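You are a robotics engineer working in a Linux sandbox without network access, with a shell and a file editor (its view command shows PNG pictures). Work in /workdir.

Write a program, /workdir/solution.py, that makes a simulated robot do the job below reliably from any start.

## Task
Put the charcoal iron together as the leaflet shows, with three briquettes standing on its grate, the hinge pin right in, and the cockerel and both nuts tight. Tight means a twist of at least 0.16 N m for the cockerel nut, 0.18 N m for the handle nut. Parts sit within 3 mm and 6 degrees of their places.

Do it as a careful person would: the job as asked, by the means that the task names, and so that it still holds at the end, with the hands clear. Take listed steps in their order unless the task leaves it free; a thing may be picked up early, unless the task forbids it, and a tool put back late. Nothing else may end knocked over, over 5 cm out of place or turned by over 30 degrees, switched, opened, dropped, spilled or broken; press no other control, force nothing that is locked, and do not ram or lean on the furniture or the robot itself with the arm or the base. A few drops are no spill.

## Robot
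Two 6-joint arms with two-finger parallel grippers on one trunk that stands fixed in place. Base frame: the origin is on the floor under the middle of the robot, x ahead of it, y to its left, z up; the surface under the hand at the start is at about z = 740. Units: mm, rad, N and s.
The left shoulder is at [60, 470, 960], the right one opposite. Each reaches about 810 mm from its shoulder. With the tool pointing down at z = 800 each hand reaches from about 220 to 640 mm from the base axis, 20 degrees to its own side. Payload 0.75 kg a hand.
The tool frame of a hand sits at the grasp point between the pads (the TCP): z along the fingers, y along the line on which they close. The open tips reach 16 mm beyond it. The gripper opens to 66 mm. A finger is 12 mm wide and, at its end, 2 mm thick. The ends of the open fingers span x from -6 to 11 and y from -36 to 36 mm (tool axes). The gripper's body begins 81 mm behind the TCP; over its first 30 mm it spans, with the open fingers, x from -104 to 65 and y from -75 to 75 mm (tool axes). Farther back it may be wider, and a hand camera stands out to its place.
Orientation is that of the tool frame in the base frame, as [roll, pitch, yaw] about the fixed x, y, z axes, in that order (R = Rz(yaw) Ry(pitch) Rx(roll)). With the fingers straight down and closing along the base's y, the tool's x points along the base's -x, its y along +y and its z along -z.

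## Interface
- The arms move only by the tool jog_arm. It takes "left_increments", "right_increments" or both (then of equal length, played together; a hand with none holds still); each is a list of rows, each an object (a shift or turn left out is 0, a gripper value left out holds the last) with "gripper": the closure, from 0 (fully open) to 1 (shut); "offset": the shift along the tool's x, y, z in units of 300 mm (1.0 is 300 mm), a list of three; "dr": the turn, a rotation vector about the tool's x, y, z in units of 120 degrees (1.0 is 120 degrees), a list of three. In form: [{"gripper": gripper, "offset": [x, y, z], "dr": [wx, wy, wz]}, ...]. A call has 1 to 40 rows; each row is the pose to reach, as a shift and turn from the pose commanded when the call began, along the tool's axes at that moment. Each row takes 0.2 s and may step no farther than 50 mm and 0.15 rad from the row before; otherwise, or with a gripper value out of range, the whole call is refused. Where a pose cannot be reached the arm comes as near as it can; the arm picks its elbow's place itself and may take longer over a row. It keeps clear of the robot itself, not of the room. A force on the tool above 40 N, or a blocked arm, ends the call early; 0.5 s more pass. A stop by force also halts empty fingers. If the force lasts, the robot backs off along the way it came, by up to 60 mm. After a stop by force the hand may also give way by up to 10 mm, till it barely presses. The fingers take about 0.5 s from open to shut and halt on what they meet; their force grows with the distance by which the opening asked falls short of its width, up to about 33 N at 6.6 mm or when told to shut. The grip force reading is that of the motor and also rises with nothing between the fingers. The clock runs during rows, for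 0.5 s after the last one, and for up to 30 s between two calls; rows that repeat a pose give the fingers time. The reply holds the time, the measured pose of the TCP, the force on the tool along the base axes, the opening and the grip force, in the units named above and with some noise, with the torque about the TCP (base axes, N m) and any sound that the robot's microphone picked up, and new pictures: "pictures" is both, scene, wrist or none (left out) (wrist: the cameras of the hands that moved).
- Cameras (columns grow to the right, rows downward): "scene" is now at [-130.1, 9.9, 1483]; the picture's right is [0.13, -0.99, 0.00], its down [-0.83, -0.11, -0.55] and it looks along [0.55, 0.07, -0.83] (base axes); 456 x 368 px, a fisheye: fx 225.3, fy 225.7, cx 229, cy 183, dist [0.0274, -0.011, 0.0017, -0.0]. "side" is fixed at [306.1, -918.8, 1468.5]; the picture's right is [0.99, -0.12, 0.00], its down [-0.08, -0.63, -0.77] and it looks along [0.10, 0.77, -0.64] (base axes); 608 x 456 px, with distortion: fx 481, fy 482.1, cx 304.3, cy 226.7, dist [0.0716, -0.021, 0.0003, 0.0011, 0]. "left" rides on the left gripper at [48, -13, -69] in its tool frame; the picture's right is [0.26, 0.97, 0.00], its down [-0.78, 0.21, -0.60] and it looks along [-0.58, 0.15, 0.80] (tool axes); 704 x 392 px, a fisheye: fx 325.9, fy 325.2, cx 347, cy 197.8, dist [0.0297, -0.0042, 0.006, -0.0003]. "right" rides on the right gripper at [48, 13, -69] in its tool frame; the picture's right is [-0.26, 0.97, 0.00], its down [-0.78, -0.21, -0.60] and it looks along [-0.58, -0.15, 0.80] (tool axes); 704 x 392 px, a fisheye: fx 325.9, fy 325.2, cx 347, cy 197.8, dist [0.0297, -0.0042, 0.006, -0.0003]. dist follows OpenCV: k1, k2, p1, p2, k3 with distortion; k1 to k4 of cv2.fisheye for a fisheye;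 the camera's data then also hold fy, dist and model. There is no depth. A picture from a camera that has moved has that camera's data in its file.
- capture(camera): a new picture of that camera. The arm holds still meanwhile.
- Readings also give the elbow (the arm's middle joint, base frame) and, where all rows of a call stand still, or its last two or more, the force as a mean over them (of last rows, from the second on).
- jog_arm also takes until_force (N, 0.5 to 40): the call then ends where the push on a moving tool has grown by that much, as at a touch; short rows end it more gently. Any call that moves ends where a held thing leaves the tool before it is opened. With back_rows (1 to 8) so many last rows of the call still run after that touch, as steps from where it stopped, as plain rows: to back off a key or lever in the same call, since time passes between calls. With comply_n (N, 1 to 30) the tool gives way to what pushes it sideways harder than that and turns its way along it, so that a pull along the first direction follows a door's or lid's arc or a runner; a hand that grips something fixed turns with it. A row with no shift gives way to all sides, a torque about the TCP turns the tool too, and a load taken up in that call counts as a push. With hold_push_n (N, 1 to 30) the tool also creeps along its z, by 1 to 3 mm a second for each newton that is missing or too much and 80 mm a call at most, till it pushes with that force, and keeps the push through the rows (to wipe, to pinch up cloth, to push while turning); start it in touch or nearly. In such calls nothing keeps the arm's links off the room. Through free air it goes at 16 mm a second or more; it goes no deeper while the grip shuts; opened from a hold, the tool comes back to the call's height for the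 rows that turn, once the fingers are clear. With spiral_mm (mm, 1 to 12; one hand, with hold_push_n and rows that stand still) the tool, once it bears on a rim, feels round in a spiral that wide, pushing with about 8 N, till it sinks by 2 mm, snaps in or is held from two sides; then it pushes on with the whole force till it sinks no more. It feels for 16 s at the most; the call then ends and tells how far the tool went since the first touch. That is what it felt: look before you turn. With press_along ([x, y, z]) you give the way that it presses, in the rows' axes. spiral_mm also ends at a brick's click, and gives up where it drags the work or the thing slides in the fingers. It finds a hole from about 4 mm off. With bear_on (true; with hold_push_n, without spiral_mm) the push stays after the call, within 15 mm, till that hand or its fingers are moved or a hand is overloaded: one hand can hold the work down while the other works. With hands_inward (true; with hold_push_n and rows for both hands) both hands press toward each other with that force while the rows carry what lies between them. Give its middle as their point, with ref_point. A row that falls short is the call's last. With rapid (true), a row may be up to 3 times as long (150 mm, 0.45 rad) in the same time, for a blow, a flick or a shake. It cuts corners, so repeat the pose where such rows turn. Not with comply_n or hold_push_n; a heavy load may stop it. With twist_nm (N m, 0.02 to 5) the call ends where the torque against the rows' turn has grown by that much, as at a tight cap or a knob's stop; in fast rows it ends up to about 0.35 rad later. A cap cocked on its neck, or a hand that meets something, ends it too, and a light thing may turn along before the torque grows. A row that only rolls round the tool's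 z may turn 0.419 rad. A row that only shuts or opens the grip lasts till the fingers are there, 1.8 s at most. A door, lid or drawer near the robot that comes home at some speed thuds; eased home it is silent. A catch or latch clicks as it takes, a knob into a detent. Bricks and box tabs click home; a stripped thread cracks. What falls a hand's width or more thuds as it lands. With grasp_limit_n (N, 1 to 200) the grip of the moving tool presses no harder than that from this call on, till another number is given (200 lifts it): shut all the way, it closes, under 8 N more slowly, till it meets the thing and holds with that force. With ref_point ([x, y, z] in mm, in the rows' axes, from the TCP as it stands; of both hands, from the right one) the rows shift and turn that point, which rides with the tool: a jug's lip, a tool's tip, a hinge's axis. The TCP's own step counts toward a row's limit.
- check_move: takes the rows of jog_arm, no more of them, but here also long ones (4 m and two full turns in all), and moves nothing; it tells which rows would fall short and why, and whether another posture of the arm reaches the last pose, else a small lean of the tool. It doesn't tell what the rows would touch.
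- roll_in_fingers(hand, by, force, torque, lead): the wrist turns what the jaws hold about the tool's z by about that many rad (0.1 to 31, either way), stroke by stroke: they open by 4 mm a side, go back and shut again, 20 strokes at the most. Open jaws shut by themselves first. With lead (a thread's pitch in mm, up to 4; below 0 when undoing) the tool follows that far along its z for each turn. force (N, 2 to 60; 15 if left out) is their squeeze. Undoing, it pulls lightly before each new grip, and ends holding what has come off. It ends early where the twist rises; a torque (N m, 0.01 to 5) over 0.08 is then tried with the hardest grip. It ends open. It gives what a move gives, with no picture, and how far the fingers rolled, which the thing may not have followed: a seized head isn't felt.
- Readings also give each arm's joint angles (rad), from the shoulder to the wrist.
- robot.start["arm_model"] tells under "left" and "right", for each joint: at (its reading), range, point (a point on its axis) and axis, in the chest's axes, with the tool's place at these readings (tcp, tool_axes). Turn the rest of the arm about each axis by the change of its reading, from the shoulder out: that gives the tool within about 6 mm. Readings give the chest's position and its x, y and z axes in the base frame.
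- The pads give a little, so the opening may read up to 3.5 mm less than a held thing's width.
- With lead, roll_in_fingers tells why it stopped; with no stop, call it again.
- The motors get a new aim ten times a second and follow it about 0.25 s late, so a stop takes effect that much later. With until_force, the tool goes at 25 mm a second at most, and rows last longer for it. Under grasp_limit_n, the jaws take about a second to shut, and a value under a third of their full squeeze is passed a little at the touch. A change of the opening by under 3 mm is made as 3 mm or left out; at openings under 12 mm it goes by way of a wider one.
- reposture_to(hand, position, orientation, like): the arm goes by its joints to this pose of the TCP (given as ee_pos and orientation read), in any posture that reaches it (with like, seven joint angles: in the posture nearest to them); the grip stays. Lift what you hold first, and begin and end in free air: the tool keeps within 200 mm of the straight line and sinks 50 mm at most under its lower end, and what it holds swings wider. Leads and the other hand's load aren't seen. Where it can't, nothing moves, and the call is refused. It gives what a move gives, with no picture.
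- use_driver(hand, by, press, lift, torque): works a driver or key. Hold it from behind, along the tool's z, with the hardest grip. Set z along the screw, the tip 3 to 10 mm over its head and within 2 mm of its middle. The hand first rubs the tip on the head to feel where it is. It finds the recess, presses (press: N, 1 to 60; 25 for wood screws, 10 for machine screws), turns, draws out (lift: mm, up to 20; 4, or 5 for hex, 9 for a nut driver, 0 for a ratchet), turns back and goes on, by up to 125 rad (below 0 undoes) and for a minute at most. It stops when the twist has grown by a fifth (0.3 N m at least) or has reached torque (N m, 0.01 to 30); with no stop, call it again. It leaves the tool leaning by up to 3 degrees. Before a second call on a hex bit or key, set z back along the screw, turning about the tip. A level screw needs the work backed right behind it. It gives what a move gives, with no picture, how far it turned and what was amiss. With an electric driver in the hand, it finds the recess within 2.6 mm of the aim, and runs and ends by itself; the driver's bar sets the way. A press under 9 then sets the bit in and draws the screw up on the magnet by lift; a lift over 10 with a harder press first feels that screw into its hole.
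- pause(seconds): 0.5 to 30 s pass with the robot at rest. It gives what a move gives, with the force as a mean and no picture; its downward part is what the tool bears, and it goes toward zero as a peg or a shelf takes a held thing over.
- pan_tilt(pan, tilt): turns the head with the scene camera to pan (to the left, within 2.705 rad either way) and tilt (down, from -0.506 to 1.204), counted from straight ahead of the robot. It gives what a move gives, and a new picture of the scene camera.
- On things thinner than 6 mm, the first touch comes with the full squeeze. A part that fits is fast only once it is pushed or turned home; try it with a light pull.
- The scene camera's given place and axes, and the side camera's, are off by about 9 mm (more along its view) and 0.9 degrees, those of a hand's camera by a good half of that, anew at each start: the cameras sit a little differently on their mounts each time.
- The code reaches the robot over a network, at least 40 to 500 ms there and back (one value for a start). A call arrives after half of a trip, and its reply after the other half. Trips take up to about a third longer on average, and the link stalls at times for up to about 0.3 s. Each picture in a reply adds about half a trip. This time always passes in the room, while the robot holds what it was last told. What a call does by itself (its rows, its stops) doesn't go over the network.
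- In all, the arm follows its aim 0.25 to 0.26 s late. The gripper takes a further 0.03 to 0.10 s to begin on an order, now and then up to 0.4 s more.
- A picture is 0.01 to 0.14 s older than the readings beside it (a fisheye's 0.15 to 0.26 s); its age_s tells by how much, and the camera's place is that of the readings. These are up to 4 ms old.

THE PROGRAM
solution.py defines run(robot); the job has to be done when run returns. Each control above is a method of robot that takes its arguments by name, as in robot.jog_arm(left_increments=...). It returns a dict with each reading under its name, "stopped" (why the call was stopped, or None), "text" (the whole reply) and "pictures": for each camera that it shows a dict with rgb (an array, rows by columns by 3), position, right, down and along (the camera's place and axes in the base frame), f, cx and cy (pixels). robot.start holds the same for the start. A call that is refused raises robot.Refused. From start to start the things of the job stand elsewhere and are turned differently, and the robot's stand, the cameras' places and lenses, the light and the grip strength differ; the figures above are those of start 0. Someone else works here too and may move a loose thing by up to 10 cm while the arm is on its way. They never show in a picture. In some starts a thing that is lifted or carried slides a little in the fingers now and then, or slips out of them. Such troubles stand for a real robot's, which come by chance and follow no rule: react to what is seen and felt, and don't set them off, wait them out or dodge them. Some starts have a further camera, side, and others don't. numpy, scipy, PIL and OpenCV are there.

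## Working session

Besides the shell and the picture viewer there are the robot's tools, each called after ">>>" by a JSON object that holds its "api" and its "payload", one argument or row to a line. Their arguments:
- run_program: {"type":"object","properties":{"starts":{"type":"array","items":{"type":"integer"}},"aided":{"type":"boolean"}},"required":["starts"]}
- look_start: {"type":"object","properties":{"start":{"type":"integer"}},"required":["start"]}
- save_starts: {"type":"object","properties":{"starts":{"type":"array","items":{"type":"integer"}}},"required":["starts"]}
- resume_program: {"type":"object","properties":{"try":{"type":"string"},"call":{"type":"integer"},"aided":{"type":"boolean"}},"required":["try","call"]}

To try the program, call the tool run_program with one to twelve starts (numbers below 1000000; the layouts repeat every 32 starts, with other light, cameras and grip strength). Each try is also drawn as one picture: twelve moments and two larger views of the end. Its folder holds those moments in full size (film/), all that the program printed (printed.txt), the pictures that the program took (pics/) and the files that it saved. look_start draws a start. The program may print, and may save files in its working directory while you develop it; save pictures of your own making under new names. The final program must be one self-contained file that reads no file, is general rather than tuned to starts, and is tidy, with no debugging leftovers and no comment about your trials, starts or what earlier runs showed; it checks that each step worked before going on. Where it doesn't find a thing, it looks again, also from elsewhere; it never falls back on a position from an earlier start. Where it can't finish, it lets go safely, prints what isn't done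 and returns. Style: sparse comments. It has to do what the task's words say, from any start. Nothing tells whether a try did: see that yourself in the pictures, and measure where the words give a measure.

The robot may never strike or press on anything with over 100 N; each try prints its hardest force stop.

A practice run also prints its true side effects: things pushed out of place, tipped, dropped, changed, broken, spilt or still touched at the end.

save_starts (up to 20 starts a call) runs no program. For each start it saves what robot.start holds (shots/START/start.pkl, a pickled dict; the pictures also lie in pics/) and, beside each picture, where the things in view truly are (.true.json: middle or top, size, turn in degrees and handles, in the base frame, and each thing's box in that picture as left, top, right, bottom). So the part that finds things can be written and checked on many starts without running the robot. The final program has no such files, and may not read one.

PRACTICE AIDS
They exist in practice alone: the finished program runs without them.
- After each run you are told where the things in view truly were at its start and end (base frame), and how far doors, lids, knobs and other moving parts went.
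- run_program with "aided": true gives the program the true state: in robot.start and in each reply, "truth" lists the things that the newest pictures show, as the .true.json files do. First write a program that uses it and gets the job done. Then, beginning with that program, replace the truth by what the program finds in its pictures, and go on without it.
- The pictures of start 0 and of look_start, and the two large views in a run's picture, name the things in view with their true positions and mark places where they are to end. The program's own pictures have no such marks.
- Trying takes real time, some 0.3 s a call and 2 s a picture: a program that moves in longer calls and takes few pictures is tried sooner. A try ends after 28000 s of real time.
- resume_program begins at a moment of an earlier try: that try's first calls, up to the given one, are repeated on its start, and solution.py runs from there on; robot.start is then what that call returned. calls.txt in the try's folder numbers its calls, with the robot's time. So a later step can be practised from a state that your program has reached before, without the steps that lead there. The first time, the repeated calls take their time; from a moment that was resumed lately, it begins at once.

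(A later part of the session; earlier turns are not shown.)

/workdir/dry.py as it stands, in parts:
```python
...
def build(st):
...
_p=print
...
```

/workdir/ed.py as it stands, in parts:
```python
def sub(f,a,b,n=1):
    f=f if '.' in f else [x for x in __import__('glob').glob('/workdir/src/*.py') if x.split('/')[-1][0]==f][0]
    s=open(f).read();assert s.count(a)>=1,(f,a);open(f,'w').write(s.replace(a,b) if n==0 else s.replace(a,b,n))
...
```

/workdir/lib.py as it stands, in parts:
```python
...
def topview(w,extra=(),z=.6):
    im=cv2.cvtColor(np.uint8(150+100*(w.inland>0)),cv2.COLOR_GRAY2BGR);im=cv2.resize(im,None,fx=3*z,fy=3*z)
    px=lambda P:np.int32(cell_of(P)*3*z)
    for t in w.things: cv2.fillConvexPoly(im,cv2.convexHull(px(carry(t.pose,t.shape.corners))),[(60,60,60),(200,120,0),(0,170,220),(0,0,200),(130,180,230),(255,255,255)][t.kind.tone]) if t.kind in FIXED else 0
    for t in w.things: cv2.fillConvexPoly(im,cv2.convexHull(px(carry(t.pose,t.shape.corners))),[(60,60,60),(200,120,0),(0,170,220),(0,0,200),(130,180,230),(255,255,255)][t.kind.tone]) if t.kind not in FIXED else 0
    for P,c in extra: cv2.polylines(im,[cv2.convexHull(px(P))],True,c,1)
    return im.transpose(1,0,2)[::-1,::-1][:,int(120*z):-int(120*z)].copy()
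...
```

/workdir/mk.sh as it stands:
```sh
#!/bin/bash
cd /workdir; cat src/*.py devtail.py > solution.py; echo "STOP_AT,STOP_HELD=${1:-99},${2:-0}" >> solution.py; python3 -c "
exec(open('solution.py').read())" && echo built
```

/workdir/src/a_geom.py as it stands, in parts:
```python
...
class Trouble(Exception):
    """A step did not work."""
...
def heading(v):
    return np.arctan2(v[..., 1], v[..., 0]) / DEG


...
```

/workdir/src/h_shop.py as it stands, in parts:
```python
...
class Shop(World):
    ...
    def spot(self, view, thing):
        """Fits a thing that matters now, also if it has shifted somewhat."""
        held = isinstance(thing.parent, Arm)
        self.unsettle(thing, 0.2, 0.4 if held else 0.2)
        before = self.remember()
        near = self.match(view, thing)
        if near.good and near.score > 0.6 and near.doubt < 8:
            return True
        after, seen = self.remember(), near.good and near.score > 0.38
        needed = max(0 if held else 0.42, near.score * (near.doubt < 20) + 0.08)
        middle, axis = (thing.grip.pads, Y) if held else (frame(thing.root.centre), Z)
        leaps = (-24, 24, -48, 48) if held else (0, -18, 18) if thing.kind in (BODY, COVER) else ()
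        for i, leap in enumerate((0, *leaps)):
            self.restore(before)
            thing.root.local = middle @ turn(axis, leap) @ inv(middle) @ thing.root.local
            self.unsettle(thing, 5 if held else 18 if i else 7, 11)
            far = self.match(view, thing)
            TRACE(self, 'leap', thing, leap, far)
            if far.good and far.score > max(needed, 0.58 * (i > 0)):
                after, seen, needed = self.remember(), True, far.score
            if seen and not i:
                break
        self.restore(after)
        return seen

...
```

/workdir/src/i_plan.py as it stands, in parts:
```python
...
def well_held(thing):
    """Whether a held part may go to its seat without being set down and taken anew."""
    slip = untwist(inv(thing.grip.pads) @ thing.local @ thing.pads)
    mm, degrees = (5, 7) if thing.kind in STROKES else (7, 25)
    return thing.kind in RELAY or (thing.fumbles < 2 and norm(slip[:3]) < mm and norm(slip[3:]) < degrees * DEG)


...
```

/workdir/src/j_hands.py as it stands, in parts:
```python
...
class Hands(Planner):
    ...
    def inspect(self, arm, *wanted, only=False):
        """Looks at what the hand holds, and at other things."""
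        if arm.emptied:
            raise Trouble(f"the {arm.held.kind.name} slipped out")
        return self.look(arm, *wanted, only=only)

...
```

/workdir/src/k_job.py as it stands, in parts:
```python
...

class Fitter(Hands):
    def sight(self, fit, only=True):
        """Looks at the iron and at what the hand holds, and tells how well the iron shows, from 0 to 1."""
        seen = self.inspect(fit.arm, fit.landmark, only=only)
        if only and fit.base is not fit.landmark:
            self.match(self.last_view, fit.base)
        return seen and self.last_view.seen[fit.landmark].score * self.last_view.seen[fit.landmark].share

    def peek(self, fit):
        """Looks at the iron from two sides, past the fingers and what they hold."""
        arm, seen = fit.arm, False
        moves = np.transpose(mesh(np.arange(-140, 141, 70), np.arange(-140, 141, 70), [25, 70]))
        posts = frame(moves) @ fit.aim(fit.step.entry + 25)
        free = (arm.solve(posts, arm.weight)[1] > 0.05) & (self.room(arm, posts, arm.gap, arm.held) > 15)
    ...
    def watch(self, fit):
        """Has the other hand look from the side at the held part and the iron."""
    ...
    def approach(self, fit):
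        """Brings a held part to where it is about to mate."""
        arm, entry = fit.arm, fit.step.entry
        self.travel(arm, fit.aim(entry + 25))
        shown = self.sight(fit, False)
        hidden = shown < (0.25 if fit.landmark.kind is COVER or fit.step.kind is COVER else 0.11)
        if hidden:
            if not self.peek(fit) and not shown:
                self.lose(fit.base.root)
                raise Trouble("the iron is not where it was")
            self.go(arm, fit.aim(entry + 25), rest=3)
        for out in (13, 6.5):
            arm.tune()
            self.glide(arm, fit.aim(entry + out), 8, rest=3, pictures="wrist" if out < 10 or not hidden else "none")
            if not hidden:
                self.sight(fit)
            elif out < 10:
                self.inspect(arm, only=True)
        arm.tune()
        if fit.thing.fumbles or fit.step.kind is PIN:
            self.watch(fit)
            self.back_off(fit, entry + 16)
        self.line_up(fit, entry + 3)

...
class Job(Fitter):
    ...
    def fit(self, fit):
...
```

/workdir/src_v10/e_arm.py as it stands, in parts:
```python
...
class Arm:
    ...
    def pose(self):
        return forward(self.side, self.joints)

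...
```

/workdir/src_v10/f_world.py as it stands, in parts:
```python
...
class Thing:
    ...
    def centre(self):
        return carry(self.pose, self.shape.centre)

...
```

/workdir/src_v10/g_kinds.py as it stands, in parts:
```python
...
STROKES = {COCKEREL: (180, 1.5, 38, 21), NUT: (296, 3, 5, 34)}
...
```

```bash
cd /workdir; sed -n 291,540p src/k_job.py; cat devtail.py
```

```text
            if views:
                posts = list(islice(self.outlooks(arm, thing.centre, 170, views, 40), 25))
                self.travel(arm, max(posts, key=lambda T: self.visible(views[-1], T, thing), default=arm.pose), OPEN)
            views.append(self.snap(arm))
            self.spot(views[-1], fit.landmark)
            turns = turn(Z, np.arange(0, 360 if thing.kind is COCKEREL and len(views) > 1 else 1, 15)) @ fit.same
            suppose(max(product(np.arange(0, fit.step.entry + 5, 6), turns), key=suppose))
            seen = self.match(views[-1], thing)
            TRACE(self, 'look', views[-1], [thing], seen)
            TRACE(self, 'seated', thing, untwist(fit.origin @ inv(fit.place(0) @ inv(fit.step.seat @ fit.same)) @ thing.local @ inv(fit.place(0))) * [0, 0, 0, 1, 1, 1] + np.r_[((thing.local - fit.place(0)) @ inv(fit.same) @ fit.step.tip)[:3, 3], 0, 0, 0], seen)
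            if seen.good and seen.score > 0.38:
                out = fit.out
        return out

    def retake_nut(self, fit):
        """Takes hold of a nut that stands on its stud, where the fingers have room and the wrist can turn."""
        def cost(hold):
            tools = LIFTS @ thing.pose @ hold[1] @ hold[0].T
            cramped = max(2 - self.room(arm, tools, hold[0].release, skip=[thing]).min(), 0)
            return abs(arm.side * arm.solve(tools[0])[0][5] + 1.2) + cramped + self.failures[arm, hold[0]]

        arm, thing, out = fit.arm, fit.thing, fit.out
        fit.same = turn(Z, heading((inv(fit.place(0)) @ thing.local)[:, 0])) @ fit.same
        self.put(thing, fit.base, fit.place(out), (0.3, 0.3, 1), (0.1, 0.1, 5))
        self.grasp(thing, arm, *min(product([g for g in thing.kind.grips if g.final], thing.kind.same), key=cost))
        fit.wind(arm.wrist)

    def confirm(self, fit):
        """Tells whether a part that was let go is home. If not, it is taken again and pushed or turned on."""
        step, thing = fit.step, fit.thing
        limit = 1.5 if step.kind is PIN else step.drop + 2.5
        out = self.gauge(fit, limit)
        if out is None:
            self.lose(thing)
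            self.recover_lost()
            if fit.slipped or step.kind not in self.missing():
                raise Trouble(f"the {step.kind.name} has fallen off")
            fit.thing = self.add(step.kind, np.eye(4), 0, 0)
            fit.thing.grip, thing = thing.grip, fit.thing
            self.attach(fit)
        home = out is None or out < limit + 2.5 * fit.pushes
        if home and (fit.tight or step.kind not in STROKES):
            self.attach(fit)
            self.match(self.last_view, thing)
            return True
        fit.pushes += 1
        if step.kind in STROKES:
            self.retake_nut(fit)
            if not fit.turned:
                self.start_thread(fit)
            self.tighten(fit)
        else:
            self.grasp(thing, fit.arm, thing.grip, np.eye(4))
            self.push_home(fit, max(fit.out - 5, step.drop or 4))
        return False


class Job(Fitter):
    def __init__(self, robot):
        super().__init__(robot)
        self.surveyed, self.placed, self.bench = False, False, None
        self.fitted, self.latest, self.pending, self.examined, self.awkward = [], None, None, [], []
        self.setbacks = Trouble, ValueError, robot.Refused

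    def body(self):
        body = self.need(BODY)
        for thing in self.fitted:
            if thing.parent not in self.things:
                thing.parent = body
        return body

    def goal(self, kind, body_pose):
        return body_pose @ next(step for step in STEPS[len(self.fitted):] if step.kind is kind).seat

    def clear_away(self, thing, body_pose):
        """Sets a thing down where it is out of the way."""
        for _ in range(6):
            chain = self.plan(thing, self.goal(thing.kind, body_pose))
            TRACE(self, 'plan', thing, chain)
            if thing.parent:
                self.set_down(thing, chain[1].pose if chain else self.anywhere(thing))
                if not chain or len(chain) == 2 or thing not in self.things:
                    return
            elif chain:
                self.take(thing, chain[0])
            else:
                raise Trouble(f"the {thing.kind.name} cannot be moved aside")

    def place_body(self):
        """Takes one step toward having the body where both arms can work on it; true once it is there."""
        for arm in self.arms:
            if arm.held:
                self.clear_away(arm.held, self.body().pose)
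        body = self.body()
        if self.bench is None:
            self.bench = self.bench_costs(STEPS[max(len(self.fitted), COVER_STEP + 1):])
            if not self.lidded():
                later = np.minimum(self.bench, 2 + minimum_filter(self.bench, (7, 19, 1), mode="nearest"))
                self.bench = later + self.bench_costs(STEPS[len(self.fitted):COVER_STEP + 1])
        steps = STEPS[len(self.fitted):None if self.lidded() else COVER_STEP + 1]
        risk = np.isinf(self.work_costs(steps, shift(*mesh([-3, 3], [-3, 3])) @ body.pose)).mean()
        self.bench += risk ** 2 * spoilt([body.pose], 18, 12)
        moves = self.plan_drags(body.pose, self.bench + spoilt(self.awkward))
        TRACE(self, 'drags', body, moves)
        end = moves[-1].path[-1] if moves else body.pose
        self.reserved = [carry(T, BODY.shape.corners * [1.1, 1.3, 1]) for move in moves for T in move.path]
        crowds = [[t for i, t in enumerate(self.loose_things()) if move.crowd >> i & 1] for move in moves]
        hemmed = self.hemmed_in(end) if self.lidded() else []
        self.reserved.append(carry(end, WIDE_BERTH if hemmed else ELBOW_ROOM))
        movable = next((t for crowd in [*crowds, hemmed] for t in crowd if self.plan(t, self.goal(t.kind, end))), None)
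        if movable:
            self.clear_away(movable, end)
        elif moves and crowds[0]:
            self.stuck += crowds[0]
        elif hemmed and not moves and len(self.awkward) < 3:
            self.awkward.append(body.pose)
        else:
            self.stuck = []
            for move in moves[:1]:
                self.drag(body, move)
            return not moves
        return False

    def make_way(self, step, thing):
        """Does something about a part that no way leads from to its seat."""
        body = self.body()
        goal = body.pose @ step.seat
        others = [t for t in self.loose_things() if t is not thing]
        for link in self.plan(thing, goal, body.pose @ step.way @ inv(goal), others) or ():
            for other in others:
                if link.gaps[other] < 1.5:
                    self.reserved.append(carry(other.pose, other.shape.corners))
                    return self.clear_away(other, body.pose)
        if thing in self.examined and thing.kind in (SHIELD, HANDLE) and not self.within_reach(thing):
            return self.rake(thing)
        if thing in self.examined and step.number <= SHIELD_STEP:
            self.awkward.append(body.pose)
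            self.placed, self.bench = False, None
        self.examined.append(thing)
        self.margin = -1
        self.examine(thing)
        raise Trouble(f"no way was found to bring the {step.kind.name} to its seat")

    def advance(self, step):
        """Takes one step toward having a part in its seat."""
        thing, body = self.need(step.kind), self.body()
        goal = body.pose @ step.seat
        way = body.pose @ step.way @ inv(goal)
        chain = self.plan(thing, goal, way)
        TRACE(self, 'plan', thing, chain)
        if chain is None and thing.parent:
            self.clear_away(thing, body.pose)
        elif chain is None:
            self.make_way(step, thing)
        elif thing.parent is None:
            self.take(thing, chain[0])
        elif len(chain) > 2:
            self.set_down(thing, chain[1].pose)
        else:
            self.fit(Fitting(step, thing, chain[1].same, body, self.lidded()))

    def fit(self, fit):
        self.latest = fit
        if fit.step.kind in STROKES:
            fit.wind(-WIND)
            self.approach(fit)
            self.set_on_stud(fit)
            self.start_thread(fit)
            self.pending = fit
            self.tighten(fit)
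        else:
            self.approach(fit)
            self.pending = fit
            self.push_home(fit, fit.step.entry - 5)

    def act(self):
        """Does the next thing that there is to do."""
        if not self.surveyed:
            self.first_survey()
            self.surveyed = True
        elif self.pending:
            if self.confirm(self.pending):
                self.fitted.append(self.pending.thing)
                self.pending, self.margin = None, MARGIN
                if self.fitted[-1].kind is COVER:
                    self.placed, self.bench = False, None
        elif not self.placed:
            self.placed = self.place_body()
        else:
            self.advance(STEPS[len(self.fitted)])

    def recover(self):
        self.screens = []
        for body in self.all(BODY):
            self.unsettle(body, 2, 1.5)
        for arm in self.arms:
            if arm.emptied:
                fit = self.latest
                if fit and fit.thing is arm.held and fit.near:
                    self.pending, fit.slipped = fit, True
                    self.attach(fit)
                else:
                    self.lose(arm.held)
                arm.grip(20)
        if self.pending and self.pending.thing.parent is not self.pending.base:
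            self.pending = None

    def work(self):
        """Tells whether all steps were done; each gets a limited number of actions and second tries."""
        actions, troubles = Counter(), Counter()
        while (done := len(self.fitted)) < len(STEPS) and actions[done] < 60 and troubles[done] < 12:
            TRACE(self, 'step')
            actions[done] += 1
            try:
                self.act()
            except self.setbacks as trouble:
                print("Trying again:", trouble)
                troubles[done] += 5 if isinstance(trouble, Missing) else 1
                self.recover()
        return done == len(STEPS)

    def retire(self):
        """Puts down whatever is still held, and takes the hands away."""
        for arm in self.arms:
            for attempt in range(4):
                with suppress(*self.setbacks):
                    self.recover()
                    if arm.held and attempt < 2:
                        self.clear_away(arm.held, self.body().pose)
                    elif arm.held:
                        self.set_down(arm.held, self.anywhere(arm.held))
                    self.park(arm)


def run(robot):
    job = Job(robot)
    finished = job.work()
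    job.retire()
    if finished:
        print("The iron is put together.")
    else:
        print("Not done:", ", ".join(step.kind.name for step in STEPS[len(job.fitted):]))


# ---- dev only
import pickle,os,time,glob,json,traceback
cv2.setNumThreads(1)
np.set_printoptions(linewidth=200,suppress=True,precision=1)
class Recorder:
    def __init__(s,robot,n=0):
        s.robot=robot;s.start=robot.start;s.Refused=robot.Refused;s.n=n;s.log=[];s.keep('start',{},robot.start)
    def keep(s,name,kw,r):
        s.last=r;r=dict(r);r['pictures']={k:{a:b for a,b in p.items() if a!='rgb'} for k,p in r.get('pictures',{}).items()}
        s.log.append(dict(n=s.n,name=name,kw=kw,reply=r))
    def __getattr__(s,name):
        def f(**kw):
            s.n+=1;r=getattr(s.robot,name)(**kw);s.keep(name,kw,r);return r
        return f
    def save(s): pickle.dump(s.log,open('log.pkl','wb'))
KINDS=[k for f in FAMILIES for k in f]+[STAND,LEAFLET]
GRIPID={id(g):(k.name,i) for k in KINDS for i,g in enumerate(k.grips)}
class Pk(pickle.Pickler):
    def persistent_id(s,o):
        if isinstance(o,Kind): return 'K',o.name
        if isinstance(o,Step): return 'T',STEPS.index(o)
        if isinstance(o,type) and issubclass(o,Exception): return 'N',''
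        if isinstance(o,Shape): return next(('S',k.name) for k in KINDS if k.shape is o)
        if isinstance(o,(View,Recorder)): return 'N',''
        if isinstance(o,Grip) and id(o) in GRIPID: return 'G',GRIPID[id(o)]
        if isinstance(o,type) and o.__name__ in('Job','Arm','Thing','Grip','Fitting'): return 'C',o.__name__
class Unpk(pickle.Unpickler):
    def persistent_load(s,p):
        K={k.name:k for k in KINDS}
        return STEPS[p[1]] if p[0]=='T' else K[p[1]] if p[0]=='K' else K[p[1]].shape if p[0]=='S' else K[p[1][0]].grips[min(p[1][1],len(K[p[1][0]].grips)-1)] if p[0]=='G' else globals()[p[1]] if p[0]=='C' else None
def draw(w,v,z=1.,g=.7):
    im=cv2.resize((255*(v.rgb/255.)**g).astype(np.uint8)[...,::-1],None,fx=z,fy=z,interpolation=cv2.INTER_CUBIC);b=inv(w.camera(v))
    for t in w.things:
        if t.kind in FIXED or norm(carry(b,t.centre))>330: continue
        T=b@t.pose;e=(v.whole if t.parent is v.arm else v).edges_of(t.shape,T,[(o.shape,b@o.pose) for o in w.things if o is not t],pitch=5);uv=v.project(carry(T,e.P))
        for (x,y),r in zip((uv+.5)*z-.5,e.rim): cv2.circle(im,(int(x*16),int(y*16)),10,((0,0,255) if r else (0,255,0)) if t in v.seen else (255,0,0),-1,16,4)
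    return im[::-1,::-1].copy()
def fmt(a):
    if isinstance(a,Arm): return f"{a.name[0]} gap{a.gap:.1f} F{a.force.round()}"
    if isinstance(a,Thing): return a.kind.name+str(a.centre.round())
    if isinstance(a,Grip): return f"w{a.width}"
    if isinstance(a,(float,np.floating)): return f"{a:.1f}"
    return str(a)
def say(*a):
    print(f"{R.n} {R.last['time']:.0f}s",*[fmt(x) for x in a],file=LOG,flush=True)
def ckname(r): return f"{r['time']:.0f}_{r['left_ee_pos'][0]:.0f}_{r['right_ee_pos'][0]:.0f}"
class Stop(Exception): pass
def TRACE(w,what,*a):
    if what=='step':
        for arm in w.arms: arm.reply=dict(arm.reply,pictures={})
        w.call=R.n;w.sig=np.r_[R.last['time'],R.last['left_ee_pos'],R.last['right_ee_pos']]
        os.makedirs('ck',exist_ok=True);Pk(open(f'ck/{R.n}.pkl','wb')).dump(w);np.save(f'ck/{R.n}.npy',w.sig)
        say('== CK',len(w.fitted),f'cpu{time.process_time():.0f}')
        if len(w.fitted)>=STOP_AT: raise Stop
        if STOP_HELD and len(w.fitted)>=STOP_AT-1 and any(a.held and a.held.grip.final for a in w.arms): raise Stop
    elif what=='look':
        v,wanted,seen=a;os.makedirs('dbg',exist_ok=True)
        cv2.imwrite(f'dbg/{R.n:04d}.jpg',draw(w,v,1.5),[cv2.IMWRITE_JPEG_QUALITY,88])
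        ts=list(wanted)+[t for t in [v.arm.held] if t and t not in wanted]
        say('look',v.arm.name[0],*[f"{t.kind.name}:{v.seen[t].score:.2f}/{v.seen[t].share:.2f}{v.seen[t].error[:3]}{v.seen[t].error[3:]/DEG}" if t in v.seen else t.kind.name+':-' for t in ts])
    elif what=='watch':
        f=a[0];d=inv(f.base.pose@f.place(f.step.entry+6.5)@inv(f.same)@f.step.tip)@f.thing.pose@inv(f.same)@f.step.tip;d=untwist(d);say('watch',d[:3],d[3:]/DEG)
    elif what=='leap':
        if a[1]: say('leap',a[0],a[1],f'score{a[2].score:.2f} n{a[2].count:.0f} share{a[2].share:.2f}',a[2].good)
    elif what=='identify': say('identify missing',[k.name for k in w.missing()])
    elif what=='plan': say('plan',a[0],' '.join(f"{l.arm.name[0]}{angle((l.pose@l.grip.T)[:3,2],-Z):.0f}@{carry(l.pose,a[0].shape.centre)[:2].round()}" for l in a[1]) if a[1] else 'NONE')
    elif what=='drags':
        at=lambda T:f"{carry(T,FOOTING)[:2].round()}{heading(T[:,0]):.0f}"
        say('drags',at(a[0].pose),*[f"{d.arm.name[0]}{d.grip.T[:2,3].round()}n{len(d.path)}->{at(d.path[-1])}c{int(d.crowd).bit_count()}" for d in a[1]])
    elif what=='dragged':
        at=lambda T:f"{carry(T,FOOTING)[:2].round()}{heading(T[:,0]):.0f}"
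        say('dragged',at(a[0].pose),'hand',at(a[2]),'plan',at(a[1].path[-1]))
    elif what=='drag': say(what,a[0],a[0].miss(),untwist(inv(forward(a[0].side,a[0].goal))@a[0].pose)[3:]/DEG,a[0].reply['stopped'])
    elif what=='seated': say(what,a[0],a[1][:3],a[1][3:]/DEG,f'score{a[2].score:.2f} n{a[2].count:.0f} share{a[2].share:.2f}')
    else: say(what,*a)
_print=print
def print(*a,**k):
    if 'file' in k: return _print(*a,**k)
    _print(f"{R.n} {R.last['time']:.0f}s",*a);say('!!',*a)
def run(robot):
    global R,LOG
    LOG=open('trace.txt','w');R=Recorder(robot);job=None
    if robot.start['time']>5:
        r=robot.start;sig=np.r_[r['time'],r['left_ee_pos'],r['right_ee_pos']]
        fs=sorted(glob.glob('/workdir/runs/*/ck/*.npy'),key=os.path.getmtime)[::-1]
        f=min(fs,key=lambda f:norm((np.load(f)-sig)*([.02]+[1]*6)).round(1));_print('resume',f[14:],norm(np.load(f)-sig).round(1))
        job=Unpk(open(f[:-3]+'pkl','rb')).load();R.n=job.call;job.setbacks=Trouble,robot.Refused;job.screens=[];[(t.__dict__.setdefault('fumbles',0),t.__dict__.setdefault('pads',t.grip and inv(t.local)@t.grip.pads)) for t in job.things]
        for a in job.arms: a.robot=R;a.take(dict(r,pictures={}));a.drag=DRAG.copy() if '016_' in f else a.drag;a.sag=a.sag*('016_' not in f)
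    try:
        job=job or Job(R);done=job.work();job.retire();_print('FINISHED' if done else 'GAVE UP')
    except Stop: pass
    except Exception: say(traceback.format_exc());_print(traceback.format_exc()[-400:])
    finally: R.save();_print('fitted',len(job.fitted),'calls',R.n,'t',R.last['time'],'cpu',round(time.process_time()))
```

```bash
cd /workdir; export OMP_NUM_THREADS=1; cat > /tmp/e.py <<'EOF'
exec(open('/workdir/ed.py').read())
sub('h','max(needed, 0.58 * (i > 0))','max(needed, (0.45 if held else 0.58) * (i > 0))')
sub('k','''        seen = self.inspect(fit.arm, fit.landmark, only=only)
        if only''','''        seen = self.inspect(fit.arm, fit.landmark, only=only)
        self.require_hold(fit)
        if only''')
sub('k','''class Fitter(Hands):
''','''class Fitter(Hands):
    def require_hold(self, fit):
        if fit.step.kind not in STROKES and not well_held(fit.thing):
            raise Trouble(f"the {fit.step.kind.name} has turned in the fingers")

''')
sub('k','''            self.watch(fit)
            self.back_off''','''            self.watch(fit)
            self.require_hold(fit)
            self.back_off''')
EOF
python3 /tmp/e.py; ./mk.sh 99 0; cat dry.py; cat ed.py; tail -3 runs/034_*197*/calls.txt 2>/dev/null | cut -c1-300; ls runs | tail -5
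```

```text
built
# dry run of the planning with perfect sensing: python3 dry.py layouts [seed]
exec(open('/workdir/lib.py').read())
rng=np.random.default_rng(int(sys.argv[2]) if len(sys.argv)>2 else 0)
def elbow(side,T):
    a=inverse(side,T)[0]/DEG;return carry(frame(shoulder(side))@turn(Z,side*a[0])@turn(Y,a[1]),[59.55,0,300])
class Fake:
    class Refused(Exception): pass
    def __init__(s,start): s.start=start;s.T={h:rpose(start,h) for h in('left','right')};s.gap={'left':66,'right':66};s.t=0;s.n=0;s.pics=0
    def reply(s):
        r=dict(stopped=None,text='',pictures={},time=s.t);s.n+=1
        for h,T in s.T.items(): r.update({h+'_ee_pos':T[:3,3],h+'_orientation':Rotation.from_matrix(T[:3,:3]).as_euler('xyz'),h+'_finger_gap':s.gap[h],h+'_wrist_force':[0,0,0],h+'_elbow':elbow(1 if h=='right' else -1,T),h+'_ft_torque':[0,0,0]})
        return r
    def jog_arm(s,pictures='none',**k):
        h='left' if 'left_increments' in k else 'right';rows=k[h+'_increments'];assert len(rows)<=40
        M=twist(np.array([np.r_[np.array(r.get('offset',[0,0,0]))*300,np.array(r.get('dr',[0,0,0]))*120*DEG] for r in rows]))
        d=untwist(inv(np.concatenate([[np.eye(4)],M[:-1]]))@M)
        roll=abs(d[:,:5]).max()<1e-6
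        if norm(d[:,:3],axis=1).max()>50 or norm(d[:,3:],axis=1).max()>(.419 if roll else .15): raise s.Refused('row too long')
        T=s.T[h]@M;sl=inverse(1 if h=='right' else -1,T)[1]
        if sl.min()<-.03 and s.n>3: print('   LIMIT',h,sl.min().round(2),STEPS[len(w.fitted)].kind.name)
        s.T[h]=T[-1];s.t+=.2*len(rows)+.8;s.pics+=pictures!='none'
        if 'gripper' in rows[-1]: s.gap[h]=66*(1-rows[-1]['gripper'])
        return s.reply()
    def reposture_to(s,hand,position,orientation,like):
        s.T[hand]=frame(position,Rotation.from_euler('xyz',orientation).as_matrix());return s.reply()
Arm.lags=lambda s,q:(0*np.asarray(q),0*np.asarray(q))
Arm.tune=lambda s:None
class Quit(Exception): pass
SLIP=float(os.environ.get('SLIP',0))
class Dry(Job):
    def recover(s):
        super().recover();s.nt=getattr(s,'nt',0)+1
        if s.nt>2+CNT['slip']*3: raise Quit
    def first_survey(s): s.come_in()
    def take(s,t,link):
        super().take(t,link)
        if rng.random()<SLIP:
            k=t.kind;arm=link.arm;c=t.centre[:2];far=rng.random()*.7*(rng.random()<.5);c=c+far*(s.body().centre[:2]-c)+rng.normal(0,30,2)
            rests=[r for r in k.rests+k.tumbles*(k is NUT)+k.tumbles[1:]*2*(k is HANDLE) if carry(r[0],k.shape.corners)[:,2].min()<1]
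            if k is COCKEREL: rests=rests[1:]
            rest=rests[rng.integers(len(rests))][0]
            for i in range(300):
                T=shift(*(c+rng.normal(0,i*.7,2)),TABLE)@turn(Z,rng.uniform(0,360))@rest
                on=s.ground(k,carry(T,k.shape.centre)[:2])[0];T=shift(z=on-TABLE)@T
                if pick(s.inland,cell_of(carry(T,k.shape.centre)[None]))[0]>.05 and min(separation(k.shape,(shift(z=1)@T)[None],5,o.shape,o.pose)[0] for o in s.things if o is not t)>.5: break
            arm.held=None;t.parent=None;t.local=T;s.fallen.add(k);arm.grip(20);CNT['slip']+=1
            raise Trouble(f'SLIP {k.name} {t.centre.round()} {T[2,:3].round(1)}')
    def look(s,arm,*a,**k): s.last_view=copy.copy(VIEWS[arm.name]);s.last_view.seen=dict.fromkeys(s.things);return True
    def sight(s,fit,only=True): return 1
    def close(s,arm,kind,grip): arm.grip(0);arm.gap=arm.robot.gap[arm.name]=grip.width
    def bear(s,arm,aim,*a): s.glide(arm,aim,4);return 0
    def set_on_stud(s,fit): pass
    def start_thread(s,fit): s.glide(fit.arm,fit.aim(4));s.screw(fit,2*WIND)
    def tighten(s,fit): s.attach(fit);fit.tight=True;fit.arm.grip(30);s.rise(fit.arm,40)
    def gauge(s,*a): return 0
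    def match(s,*a,**k): pass
    def snap(s,arm):
        v=copy.copy(VIEWS[arm.name]);v.arm=arm;return v
    def spot(s,view,t):
        if t.parent in s.arms: CNT['watch']+=1;T=view.arm.pose;WL.append((t.kind.name[:3],round(s.visible(view,T,t)),round(s.room(view.arm,T[None],OPEN)[0])))
        return True
    def lose(s,t): assert t.parent is None;LOG.append('lost')
    def rake(s,t):
        a=s.arms[1];super().rake(t);LOG.append('RAKE');i=unit((shoulder(1)-t.centre)*[1,1,0]);d=wrap(2*(heading(i)-heading(t.pose[:,0])))/2
        t.local=frame(t.centre+20*i)@turn(Z,np.sign(d)*min(abs(d),35))@frame(-t.centre)@t.local
    def drag(s,body,move):
        super().drag(body,move);body.local=body.local@frame(FOOTING)@shift(*rng.normal(0,4,2))@turn(Z,rng.normal(0,3))@frame(-FOOTING)
        if s.lidded() is None: pass
def TRACE(w,what,*a):
    if what=='plan': LOG.append(f"{a[0].kind.name[:5]}:"+(' '.join(f"{l.arm.name[0]}{angle((l.pose@l.grip.T)[:3,2],-Z):.0f}" for l in a[1]) if a[1] else 'NONE'))
    if what=='dragged': LOG.append('D%d,%d,%d'%(*carry(a[0].pose,FOOTING)[:2],heading(a[0].pose[:,0])));CNT['drag']+=1
    if what=='bear': pass
_sd=Hands.set_down
def sd(s,thing,link): CNT['put '+thing.kind.name]+=1;_sd(s,thing,link)
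Hands.set_down=sd
def build(st):
    start=pickle.load(open(f'/workdir/shots/{st}/start.pkl','rb'));w=Dry(Fake(start));w.gone=WL;WL.clear()
    for a in w.arms: VIEWS[a.name]=w.open_view(a)
    K={v:k for k in KINDS for n,v in TN.items() if k.name==n};K.update({'parts board':BOARD,'shield rest':STAND})
    tr={}
    for f in glob.glob(f'/workdir/shots/{st}/pics/*.true.json'):
        j=json.load(open(f));j=j if isinstance(j,list) else j.get('things',j)
    for x in TR[st]:
        k=K.get(x['name'])
        if k is None: continue
        c=np.array(x['centre']);yaw=x['yaw'];lying=x['tilt']>45
        if k is PIN:
            R=turn(Z,yaw+90)@turn(Y,90);w.add(BOARD,shift(*c[:2],TABLE)@turn(Z,yaw+90)@shift(-41,70),0,0)
        elif k is SHUTTER: R=turn(Z,yaw+180)
        elif k is COCKEREL: R=turn(Z,yaw+177)@turn(X,rng.choice([-1,1])*x['tilt'])
        elif lying: R=turn(Z,yaw)@turn(X,90)
        else: R=turn(Z,yaw+30*(k is BRIQUETTE))
        if k is SHIELD: w.add(STAND,shift(*c[:2],TABLE)@turn(Z,yaw),0,0)
        P=carry(R,k.shape.corners);mid=(P.min(0)+P.max(0))/2 if k is COCKEREL and lying else carry(R,k.shape.centre)
        T=frame(np.r_[c[:2]-mid[:2],(x['foot_top_z'][0] if k is not COCKEREL else 740+8*(c[2]>755 and lying) if lying else x['foot_top_z'][0])-P[:,2].min()])@R
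        w.add(k,T,0,0)
    for k in [k for f in FAMILIES for k in f]:
        while len(w.all(k))<k.count:
            free=[t for t in w.all(BOARD)];pass
            t=w.add(k,shift(500,-400,TABLE),0,0);sp=w.spots(t)[0];t.local=sp[rng.choice(np.flatnonzero((sp[:,1,3]<-400)&(sp[:,0,3]>450)))]
    P=np.concatenate([carry(t.pose,t.shape.corners) for t in w.things]);front=min(P[:,0].min()-10,290);left=min(max(P[:,1].max()+15,545,w.all(COVER)[0].centre[1]+300),755);w.arms[0].low=LOW if left>630 else STOOPED;right=min(left-1285,P[:,1].min()-15)
    x,y,_=GRID.transpose(2,0,1);w.inland=np.uint8(np.clip(np.min([x-front,y-right,left-y],0),0,255));w.bounds=np.array([(0,right-20,TABLE),(900,left+20,2000)])
    far=max(carry(t.pose,t.shape.corners)[:,0].max() for t in w.things if abs(t.centre[1])<230)
    w.add(LEAFLET,shift(max(far+25,690),0,TABLE),0,0)
    return w
_p=print
def print(*a,**k):
    if a[0]=='Trying again:': LOG.append('!!'+str(a[1]))
    else: _p(*a,**k)
VIEWS={};WL=[];FRONT={};PINYAW=SHYAW=0
if __name__=='__main__':
  for st in map(int,sys.argv[1].split(',')):
    LOG=[];CNT=Counter();t0=time.time();w=build(st)
    r=w.arms[0].robot
    try: ok=w.work()
    except Quit: ok=False
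    if not ok:
        w.setbacks=None
        for a in w.arms: a.robot=None
        w.pending=None;w.failures=Counter();dump(w,f'dw/{st}.pkl')
    print(st,'OK' if ok else f'FAIL at {len(w.fitted)}',f'sim{r.t:.0f} calls{r.n} cpu{time.time()-t0:.0f}',dict(CNT),w.gone or '',flush=True)
    if not ok or len(sys.argv)>3: print('   ',' | '.join(LOG))
def sub(f,a,b,n=1):
    f=f if '.' in f else [x for x in __import__('glob').glob('/workdir/src/*.py') if x.split('/')[-1][0]==f][0]
    s=open(f).read();assert s.count(a)>=1,(f,a);open(f,'w').write(s.replace(a,b) if n==0 else s.replace(a,b,n))
def cut(f,a,b,new):
    f=f if '.' in f else [x for x in __import__('glob').glob('/workdir/src/*.py') if x.split('/')[-1][0]==f][0]
    s=open(f).read();i=s.index(a);j=s.index(b,i+1) if b else len(s);open(f,'w').write(s[:i]+new+s[j:])
796 1847.9 s jog_arm
797 1849.2 s jog_arm
798 1853.7 s jog_arm
033_start195
034_start197
034_start199
034_start200
034_start202
```

```bash
cd /workdir; export OMP_NUM_THREADS=1; (python3 dry.py 28,11,13,14,16,17,19 > d0.txt 2>&1 &) ; timeout 560 python3 dry.py 21,22,24,25,26,27,29 > d1.txt 2>&1; sleep 5; cat d0.txt d1.txt | cut -c1-600
```

```text
   LIMIT right -0.03 shutter
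28 OK sim2163 calls916 cpu347 {'put handle': 1, 'drag': 31, 'put grate': 3, 'put lid': 1, 'put briquette': 2, 'put long sleeve': 1, 'watch': 1, 'put cockerel': 2} [('hin', 144, 40)]
   LIMIT left -0.03 cockerel
11 OK sim1201 calls501 cpu46 {'put short sleeve': 1, 'drag': 4, 'put handle': 1, 'watch': 1, 'put cockerel': 1, 'put long sleeve': 1, 'put nut': 1} [('hin', 192, 42)]
21 OK sim1255 calls535 cpu52 {'put short sleeve': 1, 'put handle': 1, 'put lid': 1, 'drag': 4, 'put briquette': 2, 'watch': 1, 'put cockerel': 2} [('hin', 200, 36)]
22 OK sim1447 calls624 cpu83 {'put handle': 1, 'put short sleeve': 3, 'put lid': 1, 'drag': 6, 'put shutter': 1, 'put briquette': 1, 'watch': 1, 'put cockerel': 1, 'put long sleeve': 4} [('hin', 200, 35)]
24 OK sim1313 calls559 cpu66 {'put lid': 1, 'drag': 4, 'put shutter': 1, 'put briquette': 2, 'put short sleeve': 2, 'watch': 1, 'put cockerel': 2, 'put handle': 1} [('hin', 168, 40)]
25 OK sim1213 calls529 cpu83 {'put grate': 1, 'put lid': 1, 'put short sleeve': 2, 'drag': 5, 'put briquette': 1, 'put handle': 1, 'watch': 1, 'put cockerel': 1} [('hin', 200, 45)]
26 OK sim1415 calls597 cpu44 {'put long sleeve': 1, 'put lid': 1, 'put handle': 1, 'drag': 3, 'put shutter': 1, 'put briquette': 2, 'watch': 1, 'put cockerel': 2, 'put short sleeve': 2, 'put nut': 2} [('hin', 192, 39)]
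27 OK sim1358 calls569 cpu47 {'put handle': 1, 'put short sleeve': 1, 'put shutter': 1, 'drag': 3, 'put briquette': 1, 'put long sleeve': 2, 'watch': 1, 'put cockerel': 2, 'put nut': 2} [('hin', 208, 37)]
29 OK sim1109 calls485 cpu44 {'put handle': 1, 'drag': 4, 'put briquette': 1, 'put short sleeve': 1, 'watch': 1, 'put cockerel': 2} [('hin', 200, 36)]
```

```bash
cd /workdir; export OMP_NUM_THREADS=1; timeout 500 python3 dry.py 28 0 v > d1.txt 2>&1; cat d0.txt | cut -c1-400; cat d1.txt | cut -c1-3000
```

```text
   LIMIT right -0.03 shutter
28 OK sim2163 calls916 cpu347 {'put handle': 1, 'drag': 31, 'put grate': 3, 'put lid': 1, 'put briquette': 2, 'put long sleeve': 1, 'watch': 1, 'put cockerel': 2} [('hin', 144, 40)]
   LIMIT left -0.03 cockerel
11 OK sim1201 calls501 cpu46 {'put short sleeve': 1, 'drag': 4, 'put handle': 1, 'watch': 1, 'put cockerel': 1, 'put long sleeve': 1, 'put nut': 1} [('hin', 192, 42)]
13 OK sim1441 calls609 cpu48 {'put lid': 1, 'put handle': 1, 'drag': 3, 'put shutter': 1, 'put briquette': 2, 'put short sleeve': 2, 'watch': 1, 'put cockerel': 3, 'put long sleeve': 1, 'put nut': 2} [('hin', 192, 40)]
14 OK sim1452 calls624 cpu71 {'put short sleeve': 4, 'put long sleeve': 1, 'drag': 7, 'put briquette': 1, 'put handle': 1, 'watch': 1, 'put cockerel': 2, 'put nut': 2} [('hin', 192, 39)]
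16 OK sim1188 calls512 cpu65 {'put grate': 1, 'put lid': 1, 'put handle': 1, 'drag': 4, 'put briquette': 2, 'watch': 1, 'put cockerel': 1} [('hin', 144, 41)]
17 OK sim1166 calls495 cpu54 {'put handle': 1, 'drag': 4, 'put shutter': 1, 'put briquette': 1, 'watch': 1, 'put cockerel': 1, 'put long sleeve': 1} [('hin', 152, 45)]
19 OK sim1117 calls483 cpu52 {'put lid': 1, 'drag': 4, 'put shutter': 1, 'watch': 1, 'put cockerel': 2, 'put handle': 1} [('hin', 152, 46)]
   LIMIT right -0.03 shutter
28 OK sim2163 calls916 cpu344 {'put handle': 1, 'drag': 31, 'put grate': 3, 'put lid': 1, 'put briquette': 2, 'put long sleeve': 1, 'watch': 1, 'put cockerel': 2} [('hin', 144, 40)]
    handl:l15 l15 | handl:l15 l15 | D461,27,93 | D436,33,82 | D391,47,16 | D365,3,59 | D364,25,53 | D381,43,33 | D372,46,24 | D399,12,41 | D389,41,1 | D366,22,28 | D395,41,1 | D409,1,64 | D401,5,68 | D351,13,64 | D373,49,42 | D414,56,15 | D400,38,51 | D409,73,37 | D390,24,77 | D398,-1,73 | D386,38,70 | grate:l0 l0 | grate:l0 l0 | D428,100,87 | D426,89,102 | D436,84,98 | D414,106,71 | grate:l42 l42 r0 r0 | grate:l42 l42 r0 r0 | grate:r0 r0 | grate:r0 r0 | D429,124,56 | lid:l0 l0 | lid:l0 l0 | D385,111,85 | shutt:r35 r55 | shutt:r35 r55 | grate:NONE | !!no way was found to bring the grate to its seat | grate:NONE | !!no way was found to bring the grate to its seat | D467,98,1 | D399,72,-26 | grate:r30 r30 | grate:r30 r30 | briqu:l30 l30 l0 l0 | briqu:l30 l30 l0 l0 | briqu:l0 l0 | briqu:l0 l0 | briqu:l15 l15 l0 l0 | briqu:l15 l15 l0 l0 | briqu:l0 l0 | briqu:l0 l0 | briqu:l0 l0 | briqu:l0 l0 | lid:l0 l0 | lid:l0 l0 | D378,-34,-29 | long :r0 r0 | long :r0 r0 | D409,-89,-32 | hinge:r0 r15 | hinge:r0 r15 | cocke:r20 r30 r40 r60 r0 r0 | cocke:r20 r30 r40 r60 r0 r0 | cocke:r40 r60 r0 r0 | cocke:r40 r60 r0 r0 | cocke:r0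 r0 | cocke:r0 r0 | short:r15 r15 | short:r15 r15 | short:r0 r0 | short:r0 r0 | shiel:r15 r15 | shiel:r15 r15 | long :r15 r15 | long :r15 r15 | long :r0 r0 | long :r0 r0 | handl:l30 l30 | handl:l30 l30 | nut:r0 r0 | nut:r0 r0 | nut:r0 r0 | nut:r0 r0
```

```bash
cd /workdir; export OMP_NUM_THREADS=1; cat lib.py; cat > t27.py <<'EOF'
import sys; sys.argv=['x','28','0']
src=open('/workdir/dry.py').read().split("if __name__")[0]
exec(src)
LOG=[];CNT=Counter();w=build(28)
topview(w,'/workdir/v/a.png') if False else None
import inspect
for t in w.things: _p(t.kind.name,t.centre.round(),round(heading(t.pose[:,0])))
EOF
python3 t27.py
```

```text
import pickle,json,glob,time,os,sys
from plot import plot,grid
for f in sorted(glob.glob('/workdir/src/*.py')): exec(compile(open(f).read(),f,'exec'))
def TRACE(*a): pass
np.set_printoptions(linewidth=200,suppress=True,precision=2)
TR=pickle.load(open('/workdir/truth0.pkl','rb'))
def gam(im,g=.6): return (255*(im/255.)**g).astype(np.uint8)
def pack(ims,path='/workdir/v/a.png',W=1900):
    rows=[[]];w=0
    for i in ims:
        if w+i.shape[1]>W and rows[-1]: rows.append([]);w=0
        rows[-1].append(i);w+=i.shape[1]
    R=[np.hstack([cv2.copyMakeBorder(i,0,max(j.shape[0] for j in r)-i.shape[0],0,0,0) for i in r]) for r in rows]
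    W=max(r.shape[1] for r in R)
    cv2.imwrite(path,np.vstack([cv2.copyMakeBorder(r,0,0,0,W-r.shape[1],0) for r in R]))
def rpose(r,h): return frame(r[h+'_ee_pos'],Rotation.from_euler('xyz',r[h+'_orientation']).as_matrix())
TN={'body':'charcoal iron body','lid':'iron lid','grate':'fire grate','briquette':'charcoal briquette','shutter':'air shutter','hinge pin':'hinge pin','cockerel':'cockerel nut','short sleeve':'short sleeve','long sleeve':'long sleeve','shield':'heat shield','handle':'wooden handle','nut':'handle nut'}
def draw(w,v,z=1.,things=None,g=.7):
    im=cv2.resize(gam(v.rgb,g)[...,::-1],None,fx=z,fy=z,interpolation=cv2.INTER_CUBIC);b=inv(w.camera(v))
    im=(im*(.6+.4/255*cv2.resize(v.free,im.shape[1::-1]))[...,None]).astype(np.uint8)
    for t in things or w.things:
        T=b@t.pose;e=(v.whole if t.parent is v.arm else v).edges_of(t.shape,T,[(o.shape,b@o.pose) for o in w.things if o is not t],pitch=3);uv=v.project(carry(T,e.P))
        for (x,y),r in zip((uv+.5)*z-.5,e.rim): cv2.circle(im,(int(x*16),int(y*16)),10,((0,0,255) if r else (0,255,0)) if t in v.seen else (255,0,0),-1,16,4)
    return im[::-1,::-1].copy()
def report(w,st):
    out=[];A=[];B=[]
    near=lambda t:min((np.array(x['centre']) for x in TR[st%32] if x['name']==TN.get(t.kind.name)),key=lambda c:norm(c-t.centre))
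    ts=[t for t in w.things if t.kind.name in TN]
    D=np.array([t.centre-near(t) for t in ts]);C=np.array([np.r_[t.centre[:2]-[450,0],300] for t in ts])/300;ok=norm(D,axis=1)<18
    M=np.linalg.lstsq(C[ok],D[ok],rcond=None)[0];R=D-C@M
    for k in [k for f in FAMILIES for k in f]:
        if len(w.all(k))<k.count: out.append(f'MISSING {k.name}')
        for t in w.all(k):
            if t in ts:
                d=R[ts.index(t)]
                out.append(f"{k.name[:3]}{100*getattr(t,'rating',0):.0f}"+(f' {np.round(d,0)}' if norm(d)>2.5 and not(k is NUT and norm(d)>30) else ''))
    return ' '.join(out)+f' off {M[2].round()}'
def load_log(run):
    L=pickle.load(open(f'/workdir/runs/{run}/log.pkl','rb'))
    fs={k:sorted(glob.glob(f'/workdir/runs/{run}/pics/*_{k}.png')) for k in('left','right','scene','side')}
    for l in L:
        for k,p in l['reply']['pictures'].items(): p['file']=fs[k].pop(0) if fs[k] else None
    return L
def with_rgb(l):
    r=dict(l['reply']);r['pictures']={k:dict(p,rgb=cv2.imread(p['file'])[...,::-1].copy()) for k,p in r['pictures'].items()};return r
def survey_log(run,n=14):
    L=load_log(run);w=Planner(SimpleNamespace(start=L[0]['reply']));V=[]
    for l in L[1:]:
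        for k in l['reply']['pictures']:
            if k in('left','right') and len(V)<n:
                a=w.arms[k=='right'];a.take(with_rgb(l));V.append(w.open_view(a))
    return w,V

class Pk(pickle.Pickler):
    def persistent_id(s,o):
        if isinstance(o,Kind): return 'K',o.name
        if isinstance(o,Shape):
            return next(('S',k.name) for k in KINDS if k.shape is o)
        if isinstance(o,View) or type(o).__name__=='Recorder': return 'N',''
        if isinstance(o,Grip) and id(o) in GRIPID: return 'G',GRIPID[id(o)]
class Unpk(pickle.Unpickler):
    def find_class(s,m,n): return globals()[n] if n in('Job','Planner','Arm','Thing','Grip') else Job if n=='Dry' else super().find_class(m,n)
    def persistent_load(s,p):
        K={k.name:k for k in KINDS}
        return K[p[1]] if p[0]=='K' else K[p[1]].shape if p[0]=='S' else K[p[1][0]].grips[p[1][1]] if p[0]=='G' else None
KINDS=[k for f in FAMILIES for k in f]+[STAND,LEAFLET]
GRIPID={id(g):(k.name,i) for k in KINDS for i,g in enumerate(k.grips)}
def dump(w,path):
    for a in w.arms: a.reply=dict(a.reply,pictures={})
    Pk(open(path,'wb')).dump(w)
def why(w,t,pose=None,way=None,top=6):
    pose=t.pose if pose is None else pose;k=t.kind;rows=[]
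    for arm in w.arms:
        for g in w.grips(k,arm):
            if way is not None and not g.final: continue
            c=effort(arm,pose@k.same@g.T,g.opening,k.weight)
            for s in np.argsort(c)[:24]:
                if np.isfinite(c[s]):
                    e,gaps=w.hindrance(arm,t,pose@k.same[s],g,LIFTS if way is None else way,())
                    worst=sorted(gaps.items(),key=lambda x:x[1])[:2]
                    rows.append((c[s]+e if np.isfinite(e) else 99-min(gaps.values(),default=-50),f"{arm.name[0]} g{k.grips.index(g)} w{g.width} lean{angle((pose@k.same[s]@g.T)[:3,2],-Z):.0f} c{c[s]:.1f} e{e:.1f} "+' '.join(f"{'table' if o is None else 'platform' if o is PLATFORM else o.kind.name}{v:.1f}" for o,v in worst)))
    print(' ',k.name,carry(pose,k.shape.centre).round(),len(rows),'options');[print('    ',r[1]) for r in sorted(rows)[:top]]
def load(path): return Unpk(open(path,'rb')).load()
def topview(w,extra=(),z=.6):
    im=cv2.cvtColor(np.uint8(150+100*(w.inland>0)),cv2.COLOR_GRAY2BGR);im=cv2.resize(im,None,fx=3*z,fy=3*z)
    px=lambda P:np.int32(cell_of(P)*3*z)
    for t in w.things: cv2.fillConvexPoly(im,cv2.convexHull(px(carry(t.pose,t.shape.corners))),[(60,60,60),(200,120,0),(0,170,220),(0,0,200),(130,180,230),(255,255,255)][t.kind.tone]) if t.kind in FIXED else 0
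    for t in w.things: cv2.fillConvexPoly(im,cv2.convexHull(px(carry(t.pose,t.shape.corners))),[(60,60,60),(200,120,0),(0,170,220),(0,0,200),(130,180,230),(255,255,255)][t.kind.tone]) if t.kind not in FIXED else 0
    for P,c in extra: cv2.polylines(im,[cv2.convexHull(px(P))],True,c,1)
    return im.transpose(1,0,2)[::-1,::-1][:,int(120*z):-int(120*z)].copy()
class Unpk2(Unpk):
    def persistent_load(s,p): return globals()[p[1]] if p[0]=='C' else KINDS[[k.name for k in KINDS].index(p[1][0])].grips[0] if p[0]=='G' else super().persistent_load(p)
def loadck(run,n): return Unpk2(open(f'/workdir/runs/{run}/ck/{n}.pkl','rb')).load()
def rectify(v,T,xs,ys,z,k=8):
    x,y=np.meshgrid(np.arange(xs[0],xs[1],1/k),np.arange(ys[1],ys[0],-1/k));uv=v.project(carry(T,np.dstack([x,y,0*x+z]).reshape(-1,3))).reshape(*x.shape,2)
    im=cv2.remap(gam(v.rgb)[...,::-1].copy(),np.float32(uv),None,cv2.INTER_CUBIC)
    for a in range(int(np.ceil(xs[0]/10))*10,xs[1],10): cv2.line(im,((a-xs[0])*k,0),((a-xs[0])*k,12),(0,0,255));cv2.putText(im,str(a),((a-xs[0])*k+2,24),0,.45,(0,0,255))
    for a in range(int(np.ceil(ys[0]/10))*10,ys[1],10): cv2.line(im,(0,(ys[1]-a)*k),(12,(ys[1]-a)*k),(0,0,255));cv2.putText(im,str(a),(14,(ys[1]-a)*k),0,.45,(0,0,255))
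    return im
class Unpk3(Unpk2):
    def persistent_load(s,p): return STEPS[p[1]] if p[0]=='T' else [k for k in KINDS if k.name==p[1][0]][0].grips[p[1][1]] if p[0]=='G' else super().persistent_load(p)
    def find_class(s,m,n): return globals()[n] if n=='Fitting' else super().find_class(m,n)
def loadck(run,n):
    w=Unpk3(open(f'/workdir/runs/{run}/ck/{n}.pkl','rb')).load();w.__dict__.setdefault('screens',[]);return w
def cks(run): return sorted(int(os.path.basename(f)[:-4]) for f in glob.glob(f'/workdir/runs/{run}/ck/*.pkl'))
def pictures(w,L,a,b):
    "yields (n,arm) with the logged reply taken, for the calls a<n<=b that have a picture"
    for l in L:
        if a<l['n']<=b:
            r=with_rgb(l)
            for arm in w.arms: arm.take(r)
            for k in r['pictures']:
                if k in('left','right'): yield l['n'],w.arms[k=='right']
body [571.  -1. 788.] 72
shutter [ 536. -236.  746.] 98
grate [486. 265. 768.] -90
briquette [545. 408. 762.] 168
briquette [633. 270. 762.] -12
briquette [645. 176. 762.] -7
lid [324. 221. 791.] -85
board [ 390. -350.  752.] 0
hinge pin [ 431. -420.  756.] 0
stand [ 643. -344.  749.] -86
shield [ 643. -344.  759.] -86
handle [401. -44. 752.] -107
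short sleeve [ 501. -527.  750.] -19
long sleeve [ 432. -154.  759.] -160
short sleeve [ 268. -385.  750.] -8
long sleeve [ 269. -310.  759.] 44
cockerel [ 340. -488.  752.] -155
nut [ 505. -463.  747.] 40
nut [ 580. -480.  747.] 0
leaflet [788.   0. 874.] 0
```

>>> {"api": "look_start", "payload": {
  "start": 28
}}

```text
time: 0.0
left_ee_pos: [334.8, 111.5, 1014.8]
left_orientation: [3.131, -0.01, 3.138]
left_wrist_force: [0.6, 0.1, 0.1]
left_ft_torque: [0.01, -0.01, -0.01]
left_finger_gap: 65.9
left_gripper_force: 0.1
left_joint angles: [0.916, 0.335, 0.0, 1.265, 0.002, 1.555, 0.913]
left_elbow: [154.2, 347.0, 1224.0]
right_ee_pos: [258.7, -127.9, 1085.2]
right_orientation: [-3.129, -0.005, -3.14]
right_wrist_force: [0.0, 0.9, 0.1]
right_ft_torque: [-0.01, 0.0, -0.03]
right_finger_gap: 65.9
right_gripper_force: 0.1
right_joint angles: [1.044, 0.138, 0.0, 1.312, 0.0, 1.705, 1.042]
right_elbow: [110.1, -382.9, 1249.0]
chest position: [0.0, -0.0, 959.9]
chest axes: [[1.0, 0.0, 0.0], [0.0, 1.0, 0.0], [0.0, 0.0, 1.0]]
head pan, tilt: [-0.161, 0.997]
pictures: runs/035_start28/pics/000_scene.png, runs/035_start28/pics/000_right.png, runs/035_start28/pics/000_left.png, runs/035_start28/pics/000_side.png
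```

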